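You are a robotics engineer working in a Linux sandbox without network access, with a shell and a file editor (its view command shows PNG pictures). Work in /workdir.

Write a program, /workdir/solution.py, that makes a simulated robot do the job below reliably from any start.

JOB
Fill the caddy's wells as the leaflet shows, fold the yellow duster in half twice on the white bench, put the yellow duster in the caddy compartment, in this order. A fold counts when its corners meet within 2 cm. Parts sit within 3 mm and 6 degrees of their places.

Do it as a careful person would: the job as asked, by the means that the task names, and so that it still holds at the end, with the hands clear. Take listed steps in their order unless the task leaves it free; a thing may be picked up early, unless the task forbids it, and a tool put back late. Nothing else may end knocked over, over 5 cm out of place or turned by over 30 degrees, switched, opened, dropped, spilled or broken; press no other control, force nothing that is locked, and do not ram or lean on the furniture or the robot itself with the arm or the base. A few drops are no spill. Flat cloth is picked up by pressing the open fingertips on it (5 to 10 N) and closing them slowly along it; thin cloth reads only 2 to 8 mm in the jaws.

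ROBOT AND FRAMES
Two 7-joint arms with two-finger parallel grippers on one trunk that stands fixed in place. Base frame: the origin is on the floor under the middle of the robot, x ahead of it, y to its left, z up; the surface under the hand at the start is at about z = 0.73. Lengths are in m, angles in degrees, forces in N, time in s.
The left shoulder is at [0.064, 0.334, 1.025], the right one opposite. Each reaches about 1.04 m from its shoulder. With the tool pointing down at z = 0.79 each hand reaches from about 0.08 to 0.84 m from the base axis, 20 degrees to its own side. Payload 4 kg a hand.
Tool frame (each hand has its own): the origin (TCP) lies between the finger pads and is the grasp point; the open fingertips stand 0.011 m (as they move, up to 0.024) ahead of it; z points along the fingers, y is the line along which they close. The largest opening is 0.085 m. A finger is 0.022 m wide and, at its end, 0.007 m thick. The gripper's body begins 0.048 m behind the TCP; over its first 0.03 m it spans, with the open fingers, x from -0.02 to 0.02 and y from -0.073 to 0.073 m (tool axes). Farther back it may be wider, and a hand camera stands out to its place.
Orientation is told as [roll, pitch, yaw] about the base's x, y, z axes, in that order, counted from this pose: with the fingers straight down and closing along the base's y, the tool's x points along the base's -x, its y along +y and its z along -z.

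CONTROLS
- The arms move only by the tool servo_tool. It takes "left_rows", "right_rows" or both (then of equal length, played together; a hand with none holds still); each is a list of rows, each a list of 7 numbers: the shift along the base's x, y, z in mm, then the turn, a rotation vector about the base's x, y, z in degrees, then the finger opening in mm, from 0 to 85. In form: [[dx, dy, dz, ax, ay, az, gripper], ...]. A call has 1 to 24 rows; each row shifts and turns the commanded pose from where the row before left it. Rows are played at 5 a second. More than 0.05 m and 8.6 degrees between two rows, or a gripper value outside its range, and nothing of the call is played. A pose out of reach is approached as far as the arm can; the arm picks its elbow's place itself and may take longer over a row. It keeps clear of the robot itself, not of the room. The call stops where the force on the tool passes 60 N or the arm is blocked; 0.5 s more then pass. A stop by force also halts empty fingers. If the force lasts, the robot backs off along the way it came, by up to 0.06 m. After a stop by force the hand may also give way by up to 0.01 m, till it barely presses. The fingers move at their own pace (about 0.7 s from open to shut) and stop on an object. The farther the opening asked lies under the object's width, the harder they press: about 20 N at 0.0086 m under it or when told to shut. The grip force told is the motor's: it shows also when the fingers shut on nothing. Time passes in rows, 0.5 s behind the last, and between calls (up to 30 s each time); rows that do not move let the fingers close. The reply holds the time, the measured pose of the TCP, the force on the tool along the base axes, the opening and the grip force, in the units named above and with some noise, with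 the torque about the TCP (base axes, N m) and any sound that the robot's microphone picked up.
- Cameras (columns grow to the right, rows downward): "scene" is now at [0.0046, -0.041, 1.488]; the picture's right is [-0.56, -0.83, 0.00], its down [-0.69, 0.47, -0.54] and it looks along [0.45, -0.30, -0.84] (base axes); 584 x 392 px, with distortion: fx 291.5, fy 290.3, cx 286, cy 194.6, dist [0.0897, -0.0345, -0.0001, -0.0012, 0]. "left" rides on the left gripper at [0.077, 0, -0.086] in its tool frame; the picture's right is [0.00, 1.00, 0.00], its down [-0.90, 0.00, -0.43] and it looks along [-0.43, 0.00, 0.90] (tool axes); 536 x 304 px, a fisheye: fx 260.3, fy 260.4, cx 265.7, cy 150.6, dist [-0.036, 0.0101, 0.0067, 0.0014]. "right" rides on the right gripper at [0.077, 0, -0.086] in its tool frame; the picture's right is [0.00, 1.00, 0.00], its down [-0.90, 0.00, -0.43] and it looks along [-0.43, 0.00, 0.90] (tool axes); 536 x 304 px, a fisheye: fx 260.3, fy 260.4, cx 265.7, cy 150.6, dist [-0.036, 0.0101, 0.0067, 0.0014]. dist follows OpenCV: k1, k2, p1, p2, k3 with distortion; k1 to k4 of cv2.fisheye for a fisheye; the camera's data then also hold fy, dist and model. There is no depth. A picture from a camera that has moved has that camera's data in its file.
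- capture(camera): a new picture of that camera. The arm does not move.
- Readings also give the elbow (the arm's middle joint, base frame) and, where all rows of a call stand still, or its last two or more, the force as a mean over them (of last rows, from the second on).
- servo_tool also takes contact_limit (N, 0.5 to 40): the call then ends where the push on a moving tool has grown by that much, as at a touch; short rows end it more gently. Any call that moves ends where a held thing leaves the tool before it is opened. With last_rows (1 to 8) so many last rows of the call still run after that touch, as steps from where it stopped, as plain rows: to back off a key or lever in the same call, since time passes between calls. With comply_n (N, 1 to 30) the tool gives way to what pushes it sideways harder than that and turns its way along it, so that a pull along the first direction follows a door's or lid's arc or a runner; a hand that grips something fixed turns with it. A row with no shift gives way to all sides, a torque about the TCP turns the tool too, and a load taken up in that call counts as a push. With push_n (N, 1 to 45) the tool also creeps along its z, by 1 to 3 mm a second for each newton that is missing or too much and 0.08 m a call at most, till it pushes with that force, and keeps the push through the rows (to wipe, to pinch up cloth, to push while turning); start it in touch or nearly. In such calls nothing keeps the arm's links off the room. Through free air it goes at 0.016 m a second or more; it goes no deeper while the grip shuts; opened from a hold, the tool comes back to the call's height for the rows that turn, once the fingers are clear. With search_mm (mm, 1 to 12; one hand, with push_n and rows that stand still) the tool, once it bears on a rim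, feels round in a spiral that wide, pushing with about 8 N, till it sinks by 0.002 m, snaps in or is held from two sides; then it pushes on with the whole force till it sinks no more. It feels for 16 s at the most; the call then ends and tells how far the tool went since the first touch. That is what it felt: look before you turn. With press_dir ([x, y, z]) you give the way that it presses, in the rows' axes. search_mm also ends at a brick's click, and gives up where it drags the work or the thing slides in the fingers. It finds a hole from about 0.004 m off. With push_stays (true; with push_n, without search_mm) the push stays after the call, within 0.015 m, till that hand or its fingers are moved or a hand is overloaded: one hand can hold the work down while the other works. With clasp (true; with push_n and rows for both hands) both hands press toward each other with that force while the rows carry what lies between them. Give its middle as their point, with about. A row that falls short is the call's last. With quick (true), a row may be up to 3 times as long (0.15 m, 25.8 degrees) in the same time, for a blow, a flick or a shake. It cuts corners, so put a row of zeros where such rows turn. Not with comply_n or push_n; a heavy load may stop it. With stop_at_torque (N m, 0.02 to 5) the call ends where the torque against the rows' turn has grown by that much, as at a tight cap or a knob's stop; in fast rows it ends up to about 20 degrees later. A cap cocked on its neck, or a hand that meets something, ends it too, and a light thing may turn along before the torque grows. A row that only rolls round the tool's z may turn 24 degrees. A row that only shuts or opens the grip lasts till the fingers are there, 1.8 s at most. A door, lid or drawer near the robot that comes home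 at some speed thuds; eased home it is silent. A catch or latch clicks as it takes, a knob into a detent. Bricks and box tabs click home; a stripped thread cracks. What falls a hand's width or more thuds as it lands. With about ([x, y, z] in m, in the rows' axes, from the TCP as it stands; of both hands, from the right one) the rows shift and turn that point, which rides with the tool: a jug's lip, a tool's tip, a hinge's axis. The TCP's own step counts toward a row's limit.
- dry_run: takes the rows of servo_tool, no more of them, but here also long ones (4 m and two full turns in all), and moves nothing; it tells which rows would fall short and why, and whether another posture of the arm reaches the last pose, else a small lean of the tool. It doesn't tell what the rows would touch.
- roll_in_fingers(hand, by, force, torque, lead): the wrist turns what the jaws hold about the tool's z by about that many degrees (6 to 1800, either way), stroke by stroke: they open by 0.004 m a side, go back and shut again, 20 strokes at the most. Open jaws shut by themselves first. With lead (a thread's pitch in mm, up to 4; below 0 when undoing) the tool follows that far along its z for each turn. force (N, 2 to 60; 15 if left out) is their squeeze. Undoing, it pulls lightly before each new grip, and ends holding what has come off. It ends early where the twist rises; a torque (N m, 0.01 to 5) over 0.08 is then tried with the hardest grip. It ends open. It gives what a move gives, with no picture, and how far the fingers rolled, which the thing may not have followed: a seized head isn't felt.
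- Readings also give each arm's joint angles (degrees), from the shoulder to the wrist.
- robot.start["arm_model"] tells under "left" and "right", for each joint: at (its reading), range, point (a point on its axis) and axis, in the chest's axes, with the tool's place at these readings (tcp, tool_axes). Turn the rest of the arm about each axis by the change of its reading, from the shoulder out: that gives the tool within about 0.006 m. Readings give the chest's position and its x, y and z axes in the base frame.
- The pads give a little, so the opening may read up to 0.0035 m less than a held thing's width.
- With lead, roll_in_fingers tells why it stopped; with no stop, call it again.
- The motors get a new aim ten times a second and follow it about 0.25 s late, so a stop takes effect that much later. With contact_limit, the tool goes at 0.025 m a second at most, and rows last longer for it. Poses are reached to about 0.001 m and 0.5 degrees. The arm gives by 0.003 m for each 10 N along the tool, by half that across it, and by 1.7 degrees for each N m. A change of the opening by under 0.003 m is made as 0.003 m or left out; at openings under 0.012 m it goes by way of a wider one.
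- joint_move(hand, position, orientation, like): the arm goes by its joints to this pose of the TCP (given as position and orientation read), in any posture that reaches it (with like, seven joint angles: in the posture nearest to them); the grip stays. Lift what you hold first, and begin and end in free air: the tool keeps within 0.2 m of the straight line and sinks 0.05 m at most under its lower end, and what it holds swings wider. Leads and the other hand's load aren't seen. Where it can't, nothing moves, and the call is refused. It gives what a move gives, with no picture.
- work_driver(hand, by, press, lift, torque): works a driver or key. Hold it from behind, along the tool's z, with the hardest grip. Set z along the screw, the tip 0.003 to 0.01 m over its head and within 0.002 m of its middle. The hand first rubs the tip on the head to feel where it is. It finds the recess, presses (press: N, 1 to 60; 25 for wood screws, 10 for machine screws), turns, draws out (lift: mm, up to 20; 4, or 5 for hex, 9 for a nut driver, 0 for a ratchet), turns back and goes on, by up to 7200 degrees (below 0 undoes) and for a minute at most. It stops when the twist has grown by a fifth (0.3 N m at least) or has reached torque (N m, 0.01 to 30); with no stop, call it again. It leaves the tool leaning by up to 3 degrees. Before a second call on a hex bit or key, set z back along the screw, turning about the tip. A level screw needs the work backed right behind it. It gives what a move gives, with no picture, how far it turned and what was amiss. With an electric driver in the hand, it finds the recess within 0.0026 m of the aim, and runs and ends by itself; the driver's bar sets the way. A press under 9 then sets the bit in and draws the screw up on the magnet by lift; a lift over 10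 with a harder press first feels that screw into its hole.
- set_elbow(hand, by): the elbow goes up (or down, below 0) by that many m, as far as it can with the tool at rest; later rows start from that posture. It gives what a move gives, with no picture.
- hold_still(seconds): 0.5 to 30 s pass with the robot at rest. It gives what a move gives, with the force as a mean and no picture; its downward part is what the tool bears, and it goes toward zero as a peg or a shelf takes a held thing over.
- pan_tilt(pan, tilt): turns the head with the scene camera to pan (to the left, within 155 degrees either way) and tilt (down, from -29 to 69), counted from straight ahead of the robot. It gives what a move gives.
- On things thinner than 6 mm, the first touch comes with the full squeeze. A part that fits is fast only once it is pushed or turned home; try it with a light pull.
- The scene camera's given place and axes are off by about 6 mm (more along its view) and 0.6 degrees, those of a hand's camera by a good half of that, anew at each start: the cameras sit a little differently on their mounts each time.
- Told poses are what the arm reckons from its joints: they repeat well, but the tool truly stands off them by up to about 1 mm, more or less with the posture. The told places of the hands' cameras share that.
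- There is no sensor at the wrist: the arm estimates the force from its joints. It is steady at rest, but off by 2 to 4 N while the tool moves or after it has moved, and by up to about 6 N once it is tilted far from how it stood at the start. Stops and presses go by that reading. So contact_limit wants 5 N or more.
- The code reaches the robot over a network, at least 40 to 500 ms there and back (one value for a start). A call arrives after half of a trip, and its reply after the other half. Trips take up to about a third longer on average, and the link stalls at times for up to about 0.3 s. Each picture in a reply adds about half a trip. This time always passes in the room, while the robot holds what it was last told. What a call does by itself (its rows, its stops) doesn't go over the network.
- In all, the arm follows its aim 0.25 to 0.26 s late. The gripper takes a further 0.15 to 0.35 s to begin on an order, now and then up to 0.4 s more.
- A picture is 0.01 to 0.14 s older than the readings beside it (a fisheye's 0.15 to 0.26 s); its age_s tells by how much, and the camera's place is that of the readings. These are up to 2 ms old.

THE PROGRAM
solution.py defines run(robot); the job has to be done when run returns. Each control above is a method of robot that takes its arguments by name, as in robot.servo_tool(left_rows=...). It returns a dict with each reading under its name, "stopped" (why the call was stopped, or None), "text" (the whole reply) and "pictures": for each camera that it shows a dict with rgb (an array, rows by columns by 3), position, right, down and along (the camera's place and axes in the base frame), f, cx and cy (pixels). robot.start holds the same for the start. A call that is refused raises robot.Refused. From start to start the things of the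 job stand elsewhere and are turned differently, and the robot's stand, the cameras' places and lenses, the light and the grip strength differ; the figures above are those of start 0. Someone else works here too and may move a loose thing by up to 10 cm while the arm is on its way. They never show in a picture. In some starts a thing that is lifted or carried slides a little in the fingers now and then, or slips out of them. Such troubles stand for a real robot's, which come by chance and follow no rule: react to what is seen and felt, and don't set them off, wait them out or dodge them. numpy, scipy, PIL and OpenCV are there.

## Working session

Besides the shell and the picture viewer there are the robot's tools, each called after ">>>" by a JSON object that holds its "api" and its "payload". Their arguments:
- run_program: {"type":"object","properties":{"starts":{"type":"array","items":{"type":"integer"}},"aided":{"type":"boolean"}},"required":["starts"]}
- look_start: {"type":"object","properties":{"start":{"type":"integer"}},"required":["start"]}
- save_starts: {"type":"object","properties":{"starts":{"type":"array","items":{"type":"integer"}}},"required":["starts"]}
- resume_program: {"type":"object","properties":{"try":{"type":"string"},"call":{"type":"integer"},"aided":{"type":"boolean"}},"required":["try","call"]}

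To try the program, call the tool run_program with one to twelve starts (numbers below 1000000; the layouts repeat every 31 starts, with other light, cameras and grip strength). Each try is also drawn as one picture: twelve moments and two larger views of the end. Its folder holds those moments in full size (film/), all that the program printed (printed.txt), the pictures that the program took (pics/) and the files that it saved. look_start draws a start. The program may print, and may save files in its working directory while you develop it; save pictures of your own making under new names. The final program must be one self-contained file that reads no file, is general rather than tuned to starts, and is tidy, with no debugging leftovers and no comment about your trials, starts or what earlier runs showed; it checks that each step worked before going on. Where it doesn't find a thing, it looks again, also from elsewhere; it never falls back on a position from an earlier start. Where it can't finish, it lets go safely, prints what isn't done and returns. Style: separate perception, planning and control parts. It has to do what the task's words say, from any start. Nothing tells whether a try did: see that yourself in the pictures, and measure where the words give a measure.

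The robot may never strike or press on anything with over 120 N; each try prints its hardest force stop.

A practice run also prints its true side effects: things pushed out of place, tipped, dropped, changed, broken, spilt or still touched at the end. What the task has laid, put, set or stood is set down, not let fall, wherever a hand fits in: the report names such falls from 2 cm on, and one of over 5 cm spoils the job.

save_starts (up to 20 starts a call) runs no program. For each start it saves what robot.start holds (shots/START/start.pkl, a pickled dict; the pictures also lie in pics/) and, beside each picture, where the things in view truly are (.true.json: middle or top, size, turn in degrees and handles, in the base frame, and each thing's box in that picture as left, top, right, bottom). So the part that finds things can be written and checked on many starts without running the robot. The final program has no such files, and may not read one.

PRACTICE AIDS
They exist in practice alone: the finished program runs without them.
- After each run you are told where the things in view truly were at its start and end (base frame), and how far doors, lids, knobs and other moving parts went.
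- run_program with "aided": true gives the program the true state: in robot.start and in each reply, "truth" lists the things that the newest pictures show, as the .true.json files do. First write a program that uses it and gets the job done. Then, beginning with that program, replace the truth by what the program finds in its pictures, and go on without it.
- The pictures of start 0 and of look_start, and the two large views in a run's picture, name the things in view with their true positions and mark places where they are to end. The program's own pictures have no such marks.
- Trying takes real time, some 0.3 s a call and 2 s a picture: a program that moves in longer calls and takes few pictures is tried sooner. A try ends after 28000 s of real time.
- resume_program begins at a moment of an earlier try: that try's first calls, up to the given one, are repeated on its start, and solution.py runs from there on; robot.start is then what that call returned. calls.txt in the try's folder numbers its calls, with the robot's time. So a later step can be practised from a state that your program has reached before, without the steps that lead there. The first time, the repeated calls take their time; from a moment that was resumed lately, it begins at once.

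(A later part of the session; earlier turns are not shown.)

>>> {"api": "run_program", "payload": {"starts": [0,1,9,17,2,3,5,6,10,13,24,29], "aided": true}}

```text
start 0: the program ran to its end; ended at 332 s after 194 calls; force stops 0; side effects: none; picture: runs/029_start0/film.png
truly, at the start (base frame, m): wooden caddy middle [0.359, -0.197, 0.752], turned -90.0 degrees; green wax pot middle [0.449, -0.031, 0.752], turned -7.0 degrees; orange polish bottle middle [0.666, -0.066, 0.768], turned 56.0 degrees; blue polish bottle middle [0.438, -0.352, 0.768], turned -85.0 degrees; white swab tube middle [0.556, -0.043, 0.764], turned -9.0 degrees; red buffing brush middle [0.605, -0.049, 0.766], turned -137.0 degrees; yellow duster middle [0.426, -0.558, 0.73], its own corners [[0.309, -0.417, 0.731], [0.285, -0.665, 0.731], [0.535, -0.692, 0.731], [0.559, -0.444, 0.731]], 100% lying open; white bench top [0.497, -0.377, 0.73], turned -90.0 degrees; caddy compartment top [0.333, -0.197, 0.745], turned -90.0 degrees; polishing project board middle [0.402, -0.197, 0.734], turned -90.0 degrees; polishing kit leaflet middle [0.686, -0.347, 0.863], turned -90.0 degrees; primer can middle [0.717, -0.677, 0.809], turned -105.0 degrees
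truly, at the end (base frame, m): wooden caddy middle [0.359, -0.197, 0.752], turned -90.0 degrees; green wax pot middle [0.449, -0.031, 0.752], turned -7.0 degrees; orange polish bottle middle [0.666, -0.066, 0.768], turned 56.0 degrees; blue polish bottle middle [0.438, -0.352, 0.768], turned -85.0 degrees; white swab tube middle [0.556, -0.043, 0.764], turned -9.0 degrees; red buffing brush middle [0.605, -0.049, 0.766], turned -137.0 degrees; yellow duster middle [0.335, -0.196, 0.748], its own corners [[0.274, -0.136, 0.746], [0.274, -0.134, 0.747], [0.277, -0.144, 0.75], [0.281, -0.138, 0.746]], 27% lying open; white bench top [0.497, -0.377, 0.73], turned -90.0 degrees; caddy compartment top [0.333, -0.197, 0.745], turned -90.0 degrees; polishing project board middle [0.402, -0.197, 0.734], turned -90.0 degrees; polishing kit leaflet middle [0.686, -0.347, 0.863], turned -90.0 degrees

start 1: the program ran to its end; ended at 238 s after 124 calls; force stops 0; side effects: duster is still touched; picture: runs/029_start1/film.png
truly, at the start (base frame, m): wooden caddy middle [0.352, -0.287, 0.752], turned 88.0 degrees; green wax pot middle [0.541, -0.376, 0.752], turned 41.0 degrees; orange polish bottle middle [0.411, -0.096, 0.777], turned -179.0 degrees; blue polish bottle middle [0.642, -0.033, 0.768], turned 83.0 degrees; white swab tube middle [0.521, -0.048, 0.764], turned -32.0 degrees; red buffing brush middle [0.354, -0.093, 0.775], turned -44.0 degrees; yellow duster middle [0.419, -0.504, 0.73], its own corners [[0.291, -0.373, 0.731], [0.286, -0.622, 0.731], [0.539, -0.629, 0.731], [0.543, -0.38, 0.73]], 100% lying open; white bench top [0.497, -0.377, 0.73], turned -90.0 degrees; caddy compartment top [0.378, -0.288, 0.745], turned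 88.0 degrees; polishing project board middle [0.385, -0.198, 0.734], turned -88.0 degrees; light switch rocker middle [0.784, -0.2, 1.193], turned to 7.0 degrees (shut -7.0, open 7.0); primer can middle [0.717, -0.677, 0.809], turned -105.0 degrees; polishing kit leaflet middle [0.686, -0.347, 0.863], turned -90.0 degrees; door lever middle [0.822, 0.161, 1.021], turned to -0.0 degrees (shut 0.0, open 40.0)
truly, at the end (base frame, m): wooden caddy middle [0.352, -0.287, 0.752], turned 88.0 degrees; green wax pot middle [0.488, -0.403, 0.752], turned 13.0 degrees; orange polish bottle middle [0.411, -0.096, 0.777], turned -179.0 degrees; blue polish bottle middle [0.642, -0.033, 0.768], turned 83.0 degrees; white swab tube middle [0.521, -0.048, 0.764], turned -32.0 degrees; red buffing brush middle [0.354, -0.093, 0.775], turned -44.0 degrees; yellow duster middle [0.294, -0.562, 0.732], its own corners [[0.231, -0.438, 0.731], [0.244, -0.684, 0.734], [0.239, -0.681, 0.731], [0.239, -0.436, 0.731]], 52% lying open; white bench top [0.497, -0.377, 0.73], turned -90.0 degrees; caddy compartment top [0.378, -0.288, 0.745], turned 88.0 degrees; primer can middle [0.717, -0.677, 0.809], turned -105.0 degrees; silicone tub middle [0.697, -0.857, 0.78], turned -76.0 degrees
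truly, parts that move: light switch rocker turns from -7 (shut) to 7 (open) degrees: 7 at the start, 7 to 7 on the way, 7 at the end; door lever turns from 0 (shut) to 40 (open) degrees: -0 at the start, -0 to -0 on the way, -0 at the end

start 9: the program ran to its end; ended at 296 s after 164 calls; force stops 0; side effects: none; picture: runs/029_start9/film.png
truly, at the start (base frame, m): wooden caddy middle [0.359, -0.147, 0.752], turned -90.0 degrees; green wax pot middle [0.631, -0.03, 0.752], turned 121.0 degrees; orange polish bottle middle [0.544, -0.193, 0.777], turned -107.0 degrees; blue polish bottle middle [0.548, -0.304, 0.768], turned 176.0 degrees; white swab tube middle [0.49, -0.303, 0.764], turned 134.0 degrees; red buffing brush middle [0.547, 0.034, 0.766], turned 18.0 degrees; yellow duster middle [0.434, -0.493, 0.73], its own corners [[0.301, -0.368, 0.731], [0.306, -0.617, 0.731], [0.558, -0.614, 0.731], [0.553, -0.365, 0.731]], 100% lying open; white bench top [0.497, -0.327, 0.73], turned -90.0 degrees; caddy compartment top [0.333, -0.147, 0.745], turned -90.0 degrees; primer can middle [0.717, -0.627, 0.809], turned -105.0 degrees; polishing project board middle [0.402, -0.147, 0.734], turned -90.0 degrees; polishing kit leaflet middle [0.686, -0.297, 0.863], turned -90.0 degrees; silicone tub middle [0.697, -0.807, 0.78], turned -76.0 degrees
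truly, at the end (base frame, m): wooden caddy middle [0.359, -0.147, 0.752], turned -90.0 degrees; green wax pot middle [0.631, -0.03, 0.752], turned 121.0 degrees; orange polish bottle middle [0.544, -0.193, 0.777], turned -107.0 degrees; blue polish bottle middle [0.548, -0.304, 0.768], turned 176.0 degrees; white swab tube middle [0.49, -0.303, 0.764], turned 134.0 degrees; red buffing brush middle [0.547, 0.034, 0.766], turned 18.0 degrees; yellow duster middle [0.329, -0.139, 0.75], its own corners [[0.273, -0.071, 0.746], [0.251, -0.098, 0.746], [0.257, -0.111, 0.747], [0.286, -0.074, 0.746]], 28% lying open; white bench top [0.497, -0.327, 0.73], turned -90.0 degrees; caddy compartment top [0.333, -0.147, 0.745], turned -90.0 degrees; polishing project board middle [0.402, -0.147, 0.734], turned -90.0 degrees; polishing kit leaflet middle [0.686, -0.297, 0.863], turned -90.0 degrees

start 17: the program ran to its end; ended at 203 s after 122 calls; force stops 0; side effects: duster is still touched; picture: runs/029_start17/film.png
truly, at the start (base frame, m): wooden caddy middle [0.36, -0.212, 0.752], turned -87.0 degrees; green wax pot middle [0.618, -0.078, 0.752], turned -157.0 degrees; orange polish bottle middle [0.535, -0.207, 0.777], turned -8.0 degrees; blue polish bottle middle [0.492, -0.388, 0.769], turned -126.0 degrees; white swab tube middle [0.529, -0.287, 0.773], turned 81.0 degrees; red buffing brush middle [0.532, -0.101, 0.775], turned -159.0 degrees; yellow duster middle [0.419, -0.503, 0.73], its own corners [[0.291, -0.373, 0.731], [0.287, -0.622, 0.731], [0.539, -0.629, 0.731], [0.543, -0.379, 0.731]], 100% lying open; white bench top [0.497, -0.377, 0.73], turned -90.0 degrees; caddy compartment top [0.334, -0.213, 0.745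], turned -87.0 degrees; primer can middle [0.717, -0.677, 0.809], turned -105.0 degrees; light switch rocker middle [0.784, -0.2, 1.193], turned to 7.0 degrees (shut -7.0, open 7.0); polishing kit leaflet middle [0.686, -0.347, 0.863], turned -90.0 degrees; door lever middle [0.822, 0.162, 1.021], turned to -0.0 degrees (shut 0.0, open 40.0); polishing project board middle [0.403, -0.21, 0.734], turned -87.0 degrees; silicone tub middle [0.697, -0.857, 0.78], turned -76.0 degrees
truly, at the end (base frame, m): wooden caddy middle [0.36, -0.212, 0.752], turned -87.0 degrees; green wax pot middle [0.618, -0.078, 0.752], turned -157.0 degrees; orange polish bottle middle [0.535, -0.207, 0.777], turned -8.0 degrees; blue polish bottle middle [0.401, -0.369, 0.744], turned -60.0 degrees; white swab tube middle [0.529, -0.287, 0.773], turned 81.0 degrees; red buffing brush middle [0.532, -0.101, 0.775], turned -159.0 degrees; yellow duster middle [0.294, -0.504, 0.732], its own corners [[0.248, -0.372, 0.731], [0.238, -0.621, 0.737], [0.236, -0.63, 0.731], [0.228, -0.385, 0.731]], 54% lying open; white bench top [0.497, -0.377, 0.73], turned -90.0 degrees; caddy compartment top [0.334, -0.213, 0.745], turned -87.0 degrees; polishing project board middle [0.403, -0.21, 0.734], turned -87.0 degrees; primer can middle [0.717, -0.677, 0.809], turned -105.0 degrees
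truly, parts that move: light switch rocker turns from -7 (shut) to 7 (open) degrees: 7 at the start, 7 to 7 on the way, 7 at the end; door lever turns from 0 (shut) to 40 (open) degrees: -0 at the start, -0 to -0 on the way, -0 at the end

start 2: the program ran to its end; ended at 208 s after 124 calls; force stops 0; side effects: duster is still touched; picture: runs/029_start2/film.png
truly, at the start (base frame, m): wooden caddy middle [0.429, 0.079, 0.752], turned -45.0 degrees; green wax pot middle [0.595, 0.13, 0.761], turned 44.0 degrees; orange polish bottle middle [0.691, 0.091, 0.769], turned 111.0 degrees; blue polish bottle middle [0.387, 0.252, 0.768], turned -53.0 degrees; white swab tube middle [0.528, 0.381, 0.764], turned 61.0 degrees; red buffing brush middle [0.641, 0.055, 0.766], turned 117.0 degrees; yellow duster middle [0.687, -0.095, 0.73], its own corners [[0.504, -0.093, 0.731], [0.678, -0.273, 0.731], [0.861, -0.099, 0.731], [0.688, 0.08, 0.73]], 100% lying open; white bench top [0.653, 0.049, 0.73], turned -45.0 degrees; caddy compartment top [0.41, 0.061, 0.745], turned -45.0 degrees; polishing project board middle [0.459, 0.11, 0.734], turned -45.0 degrees; polishing kit leaflet middle [0.766, 0.204, 0.863], turned -45.0 degrees; door lever middle [0.503, 0.66, 1.021], turned to -0.0 degrees (shut 0.0, open 40.0)
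truly, at the end (base frame, m): wooden caddy middle [0.429, 0.079, 0.752], turned -45.0 degrees; green wax pot middle [0.595, 0.13, 0.761], turned 44.0 degrees; orange polish bottle middle [0.691, 0.09, 0.768], turned 111.0 degrees; blue polish bottle middle [0.387, 0.252, 0.768], turned -53.0 degrees; white swab tube middle [0.528, 0.381, 0.764], turned 61.0 degrees; red buffing brush middle [0.641, 0.055, 0.766], turned 117.0 degrees; yellow duster middle [0.59, -0.173, 0.732], its own corners [[0.457, -0.128, 0.732], [0.634, -0.299, 0.732], [0.646, -0.29, 0.731], [0.464, -0.128, 0.731]], 51% lying open; white bench top [0.653, 0.049, 0.73], turned -45.0 degrees; caddy compartment top [0.41, 0.061, 0.745], turned -45.0 degrees; door lever middle [0.503, 0.66, 1.021], turned to -0.0 degrees (shut 0.0, open 40.0); polishing project board middle [0.459, 0.11, 0.734], turned -45.0 degrees; light switch rocker middle [0.731, 0.377, 1.193], turned to 7.0 degrees (shut -7.0, open 7.0); primer can middle [1.021, -0.007, 0.809], turned -60.0 degrees
truly, parts that move: door lever turns from 0 (shut) to 40 (open) degrees: -0 at the start, -0 to -0 on the way, -0 at the end; light switch rocker turns from -7 (shut) to 7 (open) degrees: 7 at the start, 7 to 7 on the way, 7 at the end

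start 3: the program ran to its end; ended at 290 s after 151 calls; force stops 0; side effects: none; picture: runs/029_start3/film.png
truly, at the start (base frame, m): wooden caddy middle [0.499, 0.15, 0.752], turned -45.0 degrees; green wax pot middle [0.642, 0.446, 0.752], turned -157.0 degrees; orange polish bottle middle [0.726, 0.141, 0.768], turned 148.0 degrees; blue polish bottle middle [0.539, 0.412, 0.768], turned 24.0 degrees; white swab tube middle [0.697, 0.222, 0.773], turned -72.0 degrees; red buffing brush middle [0.6, 0.298, 0.775], turned -128.0 degrees; yellow duster middle [0.758, -0.025, 0.73], its own corners [[0.575, -0.023, 0.731], [0.749, -0.202, 0.731], [0.932, -0.029, 0.731], [0.758, 0.151, 0.731]], 100% lying open; white bench top [0.724, 0.12, 0.73], turned -45.0 degrees; caddy compartment top [0.481, 0.132, 0.745], turned -45.0 degrees; polishing project board middle [0.53, 0.18, 0.734], turned -45.0 degrees; light switch rocker middle [0.802, 0.448, 1.193], turned to 7.0 degrees (shut -7.0, open 7.0); polishing kit leaflet middle [0.836, 0.275, 0.863], turned -45.0 degrees; door lever middle [0.573, 0.731, 1.021], turned to -0.0 degrees (shut 0.0, open 40.0)
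truly, at the end (base frame, m): wooden caddy middle [0.499, 0.15, 0.752], turned -45.0 degrees; green wax pot middle [0.642, 0.446, 0.752], turned -157.0 degrees; orange polish bottle middle [0.726, 0.141, 0.768], turned 148.0 degrees; blue polish bottle middle [0.539, 0.412, 0.768], turned 24.0 degrees; white swab tube middle [0.697, 0.222, 0.773], turned -72.0 degrees; red buffing brush middle [0.6, 0.298, 0.775], turned -128.0 degrees; yellow duster middle [0.465, 0.169, 0.759], its own corners [[0.444, 0.156, 0.747], [0.418, 0.22, 0.751], [0.404, 0.135, 0.746], [0.399, 0.166, 0.748]], 33% lying open; white bench top [0.724, 0.12, 0.73], turned -45.0 degrees; caddy compartment top [0.481, 0.132, 0.745], turned -45.0 degrees; polishing project board middle [0.53, 0.18, 0.734], turned -45.0 degrees; door middle [0.369, 0.935, 0.999], turned to 0.0 degrees (shut 0.0, open 100.0); polishing kit leaflet middle [0.836, 0.275, 0.863], turned -45.0 degrees; door lever middle [0.573, 0.731, 1.021], turned to -0.0 degrees (shut 0.0, open 40.0)
truly, parts that move: light switch rocker turns from -7 (shut) to 7 (open) degrees: 7 at the start, 7 to 7 on the way, 7 at the end; door lever turns from 0 (shut) to 40 (open) degrees: -0 at the start, -0 to -0 on the way, -0 at the end; door turns from 0 (shut) to 100 (open) degrees: 0 at the start, 0 to 0 on the way, 0 at the end

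start 5: the program ran to its end; ended at 204 s after 123 calls; force stops 0; side effects: duster is still touched; picture: runs/029_start5/film.png
truly, at the start (base frame, m): wooden caddy middle [0.524, -0.027, 0.752], turned 52.0 degrees; green wax pot middle [0.4, 0.176, 0.761], turned -137.0 degrees; orange polish bottle middle [0.674, 0.102, 0.777], turned -123.0 degrees; blue polish bottle middle [0.454, 0.232, 0.777], turned -1.0 degrees; white swab tube middle [0.554, 0.341, 0.764], turned 157.0 degrees; red buffing brush middle [0.437, 0.125, 0.775], turned -113.0 degrees; yellow duster middle [0.723, -0.131, 0.73], its own corners [[0.54, -0.129, 0.731], [0.713, -0.308, 0.731], [0.897, -0.135, 0.731], [0.723, 0.045, 0.731]], 100% lying open; white bench top [0.689, 0.014, 0.73], turned -45.0 degrees; caddy compartment top [0.545, -0.043, 0.745], turned 52.0 degrees; light switch rocker middle [0.766, 0.342, 1.193], turned to 7.0 degrees (shut -7.0, open 7.0); polishing project board middle [0.479, 0.078, 0.734], turned -46.0 degrees; polishing kit leaflet middle [0.801, 0.169, 0.863], turned -45.0 degrees; door lever middle [0.538, 0.625, 1.021], turned to -0.0 degrees (shut 0.0, open 40.0)
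truly, at the end (base frame, m): wooden caddy middle [0.524, -0.027, 0.752], turned 52.0 degrees; green wax pot middle [0.4, 0.176, 0.761], turned -137.0 degrees; orange polish bottle middle [0.674, 0.102, 0.777], turned -123.0 degrees; blue polish bottle middle [0.454, 0.232, 0.777], turned -1.0 degrees; white swab tube middle [0.554, 0.341, 0.764], turned 157.0 degrees; red buffing brush middle [0.437, 0.125, 0.775], turned -113.0 degrees; yellow duster middle [0.69, -0.273, 0.732], its own corners [[0.56, -0.232, 0.732], [0.746, -0.398, 0.731], [0.737, -0.39, 0.731], [0.563, -0.222, 0.731]], 49% lying open; white bench top [0.689, 0.014, 0.73], turned -45.0 degrees; caddy compartment top [0.545, -0.043, 0.745], turned 52.0 degrees; door lever middle [0.538, 0.625, 1.021], turned to -0.0 degrees (shut 0.0, open 40.0); polishing project board middle [0.479, 0.078, 0.734], turned -46.0 degrees; primer can middle [1.056, -0.042, 0.809], turned -60.0 degrees; light switch rocker middle [0.766, 0.342, 1.193], turned to 7.0 degrees (shut -7.0, open 7.0); silicone tub middle [1.17, -0.184, 0.78], turned -31.0 degrees; door middle [0.334, 0.829, 0.999], turned to 0.0 degrees (shut 0.0, open 100.0)
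truly, parts that move: light switch rocker turns from -7 (shut) to 7 (open) degrees: 7 at the start, 7 to 7 on the way, 7 at the end; door lever turns from 0 (shut) to 40 (open) degrees: -0 at the start, -0 to -0 on the way, -0 at the end; door turns from 0 (shut) to 100 (open) degrees: 0 at the start, 0 to 0 on the way, 0 at the end

start 6: the program ran to its end; ended at 236 s after 136 calls; force stops 0; side effects: none; picture: runs/029_start6/film.png
truly, at the start (base frame, m): wooden caddy middle [0.395, 0.069, 0.752], turned -139.0 degrees; green wax pot middle [0.518, 0.237, 0.761], turned -45.0 degrees; orange polish bottle middle [0.68, 0.077, 0.744], turned 38.0 degrees; blue polish bottle middle [0.637, 0.041, 0.768], turned -30.0 degrees; white swab tube middle [0.513, 0.354, 0.764], turned 151.0 degrees; red buffing brush middle [0.574, 0.421, 0.766], turned 15.0 degrees; yellow duster middle [0.696, -0.146, 0.73], its own corners [[0.514, -0.165, 0.731], [0.707, -0.323, 0.731], [0.869, -0.13, 0.731], [0.676, 0.027, 0.731]], 100% lying open; white bench top [0.653, 0.049, 0.73], turned -45.0 degrees; caddy compartment top [0.378, 0.089, 0.745], turned -139.0 degrees; polishing project board middle [0.459, 0.11, 0.734], turned -45.0 degrees; polishing kit leaflet middle [0.766, 0.204, 0.863], turned -45.0 degrees; door lever middle [0.503, 0.66, 1.021], turned to -0.0 degrees (shut 0.0, open 40.0)
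truly, at the end (base frame, m): wooden caddy middle [0.395, 0.069, 0.752], turned -139.0 degrees; green wax pot middle [0.518, 0.237, 0.761], turned -45.0 degrees; orange polish bottle middle [0.68, 0.077, 0.744], turned 38.0 degrees; blue polish bottle middle [0.637, 0.041, 0.768], turned -30.0 degrees; white swab tube middle [0.513, 0.354, 0.764], turned 151.0 degrees; red buffing brush middle [0.574, 0.421, 0.766], turned 15.0 degrees; yellow duster middle [0.375, 0.083, 0.749], its own corners [[0.376, -0.013, 0.746], [0.356, 0.008, 0.748], [0.37, 0.018, 0.749], [0.37, -0.005, 0.746]], 28% lying open; white bench top [0.653, 0.049, 0.73], turned -45.0 degrees; caddy compartment top [0.378, 0.089, 0.745], turned -139.0 degrees; polishing project board middle [0.459, 0.11, 0.734], turned -45.0 degrees; door lever middle [0.503, 0.66, 1.021], turned to -0.0 degrees (shut 0.0, open 40.0); light switch rocker middle [0.731, 0.377, 1.193], turned to 7.0 degrees (shut -7.0, open 7.0); polishing kit leaflet middle [0.766, 0.204, 0.863], turned -45.0 degrees
truly, parts that move: door lever turns from 0 (shut) to 40 (open) degrees: -0 at the start, -0 to -0 on the way, -0 at the end; light switch rocker turns from -7 (shut) to 7 (open) degrees: 7 at the start, 7 to 7 on the way, 7 at the end

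start 10: the program ran to its end; ended at 303 s after 165 calls; force stops 0; side effects: none; picture: runs/029_start10/film.png
truly, at the start (base frame, m): wooden caddy middle [0.483, 0.09, 0.752], turned 137.0 degrees; green wax pot middle [0.581, 0.247, 0.761], turned 18.0 degrees; orange polish bottle middle [0.729, 0.122, 0.768], turned -156.0 degrees; blue polish bottle middle [0.477, 0.358, 0.768], turned -59.0 degrees; white swab tube middle [0.554, 0.303, 0.773], turned 163.0 degrees; red buffing brush middle [0.559, 0.419, 0.766], turned 62.0 degrees; yellow duster middle [0.732, -0.137, 0.73], its own corners [[0.549, -0.132, 0.731], [0.719, -0.314, 0.731], [0.905, -0.144, 0.731], [0.735, 0.038, 0.731]], 100% lying open; white bench top [0.689, 0.085, 0.73], turned -45.0 degrees; caddy compartment top [0.501, 0.109, 0.745], turned 137.0 degrees; polishing project board middle [0.494, 0.145, 0.734], turned -45.0 degrees; light switch rocker middle [0.766, 0.413, 1.193], turned to 7.0 degrees (shut -7.0, open 7.0); polishing kit leaflet middle [0.801, 0.239, 0.863], turned -45.0 degrees
truly, at the end (base frame, m): wooden caddy middle [0.483, 0.09, 0.752], turned 137.0 degrees; green wax pot middle [0.581, 0.247, 0.761], turned 18.0 degrees; orange polish bottle middle [0.729, 0.122, 0.768], turned -156.0 degrees; blue polish bottle middle [0.477, 0.358, 0.768], turned -59.0 degrees; white swab tube middle [0.554, 0.303, 0.773], turned 163.0 degrees; red buffing brush middle [0.559, 0.419, 0.766], turned 62.0 degrees; yellow duster middle [0.502, 0.106, 0.751], its own corners [[0.407, 0.102, 0.746], [0.428, 0.108, 0.748], [0.436, 0.106, 0.749], [0.414, 0.123, 0.747]], 28% lying open; white bench top [0.689, 0.085, 0.73], turned -45.0 degrees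; caddy compartment top [0.501, 0.109, 0.745], turned 137.0 degrees; polishing project board middle [0.494, 0.145, 0.734], turned -45.0 degrees; door middle [0.334, 0.899, 0.999], turned to 0.0 degrees (shut 0.0, open 100.0); polishing kit leaflet middle [0.801, 0.239, 0.863], turned -45.0 degrees; door lever middle [0.538, 0.695, 1.021], turned to -0.0 degrees (shut 0.0, open 40.0)
truly, parts that move: light switch rocker turns from -7 (shut) to 7 (open) degrees: 7 at the start, 7 to 7 on the way, 7 at the end; door turns from 0 (shut) to 100 (open) degrees: 0 at the start, 0 to 0 on the way, 0 at the end; door lever turns from 0 (shut) to 40 (open) degrees: -0 at the start, -0 to -0 on the way, -0 at the end

start 13: the program ran to its end; ended at 271 s after 155 calls; force stops 0; side effects: none; picture: runs/029_start13/film.png
truly, at the start (base frame, m): wooden caddy middle [0.457, -0.042, 0.752], turned -37.0 degrees; green wax pot middle [0.618, 0.072, 0.761], turned 21.0 degrees; orange polish bottle middle [0.717, 0.004, 0.768], turned -50.0 degrees; blue polish bottle middle [0.511, 0.173, 0.777], turned -45.0 degrees; white swab tube middle [0.524, 0.262, 0.764], turned -98.0 degrees; red buffing brush middle [0.609, 0.258, 0.766], turned -169.0 degrees; yellow duster middle [0.74, -0.233, 0.73], its own corners [[0.558, -0.212, 0.731], [0.712, -0.408, 0.731], [0.912, -0.254, 0.731], [0.758, -0.058, 0.731]], 100% lying open; white bench top [0.689, -0.057, 0.73], turned -45.0 degrees; caddy compartment top [0.441, -0.063, 0.745], turned -37.0 degrees; polishing project board middle [0.494, 0.004, 0.734], turned -45.0 degrees; door lever middle [0.538, 0.554, 1.021], turned to -0.0 degrees (shut 0.0, open 40.0); polishing kit leaflet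 middle [0.801, 0.098, 0.863], turned -45.0 degrees
truly, at the end (base frame, m): wooden caddy middle [0.457, -0.042, 0.752], turned -37.0 degrees; green wax pot middle [0.618, 0.072, 0.761], turned 21.0 degrees; orange polish bottle middle [0.717, 0.004, 0.768], turned -50.0 degrees; blue polish bottle middle [0.511, 0.173, 0.777], turned -45.0 degrees; white swab tube middle [0.524, 0.262, 0.764], turned -98.0 degrees; red buffing brush middle [0.609, 0.258, 0.766], turned -169.0 degrees; yellow duster middle [0.439, -0.058, 0.75], its own corners [[0.345, -0.071, 0.747], [0.363, -0.07, 0.75], [0.377, -0.079, 0.751], [0.349, -0.059, 0.746]], 28% lying open; white bench top [0.689, -0.057, 0.73], turned -45.0 degrees; caddy compartment top [0.441, -0.063, 0.745], turned -37.0 degrees; polishing project board middle [0.494, 0.004, 0.734], turned -45.0 degrees; door lever middle [0.538, 0.554, 1.021], turned to -0.0 degrees (shut 0.0, open 40.0); polishing kit leaflet middle [0.801, 0.098, 0.863], turned -45.0 degrees; light switch rocker middle [0.766, 0.271, 1.193], turned to 7.0 degrees (shut -7.0, open 7.0)
truly, parts that move: door lever turns from 0 (shut) to 40 (open) degrees: -0 at the start, -0 to -0 on the way, -0 at the end; light switch rocker turns from -7 (shut) to 7 (open) degrees: 7 at the start, 7 to 7 on the way, 7 at the end

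start 24: the program ran to its end; ended at 197 s after 121 calls; force stops 0; side effects: duster is still touched; picture: runs/029_start24/film.png
truly, at the start (base frame, m): wooden caddy middle [0.407, 0.102, 0.752], turned -139.0 degrees; green wax pot middle [0.55, 0.368, 0.752], turned 159.0 degrees; orange polish bottle middle [0.668, 0.1, 0.768], turned -33.0 degrees; blue polish bottle middle [0.476, 0.279, 0.777], turned -45.0 degrees; white swab tube middle [0.596, 0.066, 0.773], turned -96.0 degrees; red buffing brush middle [0.558, 0.197, 0.775], turned -45.0 degrees; yellow duster middle [0.732, -0.14, 0.73], its own corners [[0.55, -0.158, 0.731], [0.742, -0.317, 0.731], [0.905, -0.125, 0.731], [0.713, 0.034, 0.731]], 100% lying open; white bench top [0.653, 0.049, 0.73], turned -45.0 degrees; caddy compartment top [0.39, 0.121, 0.745], turned -139.0 degrees; polishing project board middle [0.459, 0.11, 0.734], turned -45.0 degrees; polishing kit leaflet middle [0.766, 0.204, 0.863], turned -45.0 degrees; door lever middle [0.503, 0.66, 1.021], turned to -0.0 degrees (shut 0.0, open 40.0)
truly, at the end (base frame, m): wooden caddy middle [0.407, 0.102, 0.752], turned -139.0 degrees; green wax pot middle [0.55, 0.368, 0.752], turned 159.0 degrees; orange polish bottle middle [0.668, 0.1, 0.768], turned -33.0 degrees; blue polish bottle middle [0.476, 0.279, 0.777], turned -45.0 degrees; white swab tube middle [0.596, 0.066, 0.773], turned -96.0 degrees; red buffing brush middle [0.558, 0.197, 0.775], turned -45.0 degrees; yellow duster middle [0.622, -0.204, 0.733], its own corners [[0.495, -0.144, 0.731], [0.669, -0.324, 0.731], [0.674, -0.325, 0.731], [0.501, -0.153, 0.731]], 49% lying open; white bench top [0.653, 0.049, 0.73], turned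 -45.0 degrees; caddy compartment top [0.39, 0.121, 0.745], turned -139.0 degrees; door lever middle [0.503, 0.66, 1.021], turned to -0.0 degrees (shut 0.0, open 40.0); polishing project board middle [0.459, 0.11, 0.734], turned -45.0 degrees; primer can middle [1.021, -0.007, 0.809], turned -60.0 degrees
truly, parts that move: door lever turns from 0 (shut) to 40 (open) degrees: -0 at the start, -0 to -0 on the way, -0 at the end

start 29: the program ran to its end; ended at 262 s after 144 calls; force stops 0; side effects: duster is still touched; picture: runs/029_start29/film.png
truly, at the start (base frame, m): wooden caddy middle [0.426, 0.068, 0.752], turned -44.0 degrees; green wax pot middle [0.523, 0.212, 0.761], turned 27.0 degrees; orange polish bottle middle [0.625, 0.118, 0.777], turned -44.0 degrees; blue polish bottle middle [0.472, 0.3, 0.777], turned 149.0 degrees; white swab tube middle [0.391, 0.268, 0.764], turned 51.0 degrees; red buffing brush middle [0.666, 0.072, 0.766], turned -152.0 degrees; yellow duster middle [0.734, -0.149, 0.73], its own corners [[0.552, -0.129, 0.731], [0.707, -0.325, 0.731], [0.906, -0.171, 0.731], [0.752, 0.025, 0.731]], 100% lying open; white bench top [0.653, 0.049, 0.73], turned -45.0 degrees; caddy compartment top [0.408, 0.05, 0.745], turned -44.0 degrees; polishing project board middle [0.456, 0.099, 0.734], turned -44.0 degrees; polishing kit leaflet middle [0.76, 0.202, 0.863], turned -44.0 degrees; door lever middle [0.502, 0.66, 1.021], turned to -0.0 degrees (shut 0.0, open 40.0)
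truly, at the end (base frame, m): wooden caddy middle [0.426, 0.068, 0.752], turned -44.0 degrees; green wax pot middle [0.523, 0.212, 0.761], turned 27.0 degrees; orange polish bottle middle [0.625, 0.118, 0.777], turned -44.0 degrees; blue polish bottle middle [0.472, 0.3, 0.777], turned 149.0 degrees; white swab tube middle [0.391, 0.268, 0.764], turned 51.0 degrees; red buffing brush middle [0.666, 0.072, 0.766], turned -152.0 degrees; yellow duster middle [0.635, -0.215, 0.733], its own corners [[0.51, -0.162, 0.731], [0.685, -0.338, 0.731], [0.679, -0.329, 0.731], [0.511, -0.16, 0.731]], 48% lying open; white bench top [0.653, 0.049, 0.73], turned -45.0 degrees; caddy compartment top [0.408, 0.05, 0.745], turned -44.0 degrees; door lever middle [0.502, 0.66, 1.021], turned to -0.0 degrees (shut 0.0, open 40.0); polishing project board middle [0.456, 0.099, 0.734], turned -44.0 degrees; light switch rocker middle [0.731, 0.377, 1.193], turned to 7.0 degrees (shut -7.0, open 7.0); primer can middle [1.021, -0.007, 0.809], turned -60.0 degrees
truly, parts that move: door lever turns from 0 (shut) to 40 (open) degrees: -0 at the start, -0 to -0 on the way, -0 at the end; light switch rocker turns from -7 (shut) to 7 (open) degrees: 7 at the start, 7 to 7 on the way, 7 at the end
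```

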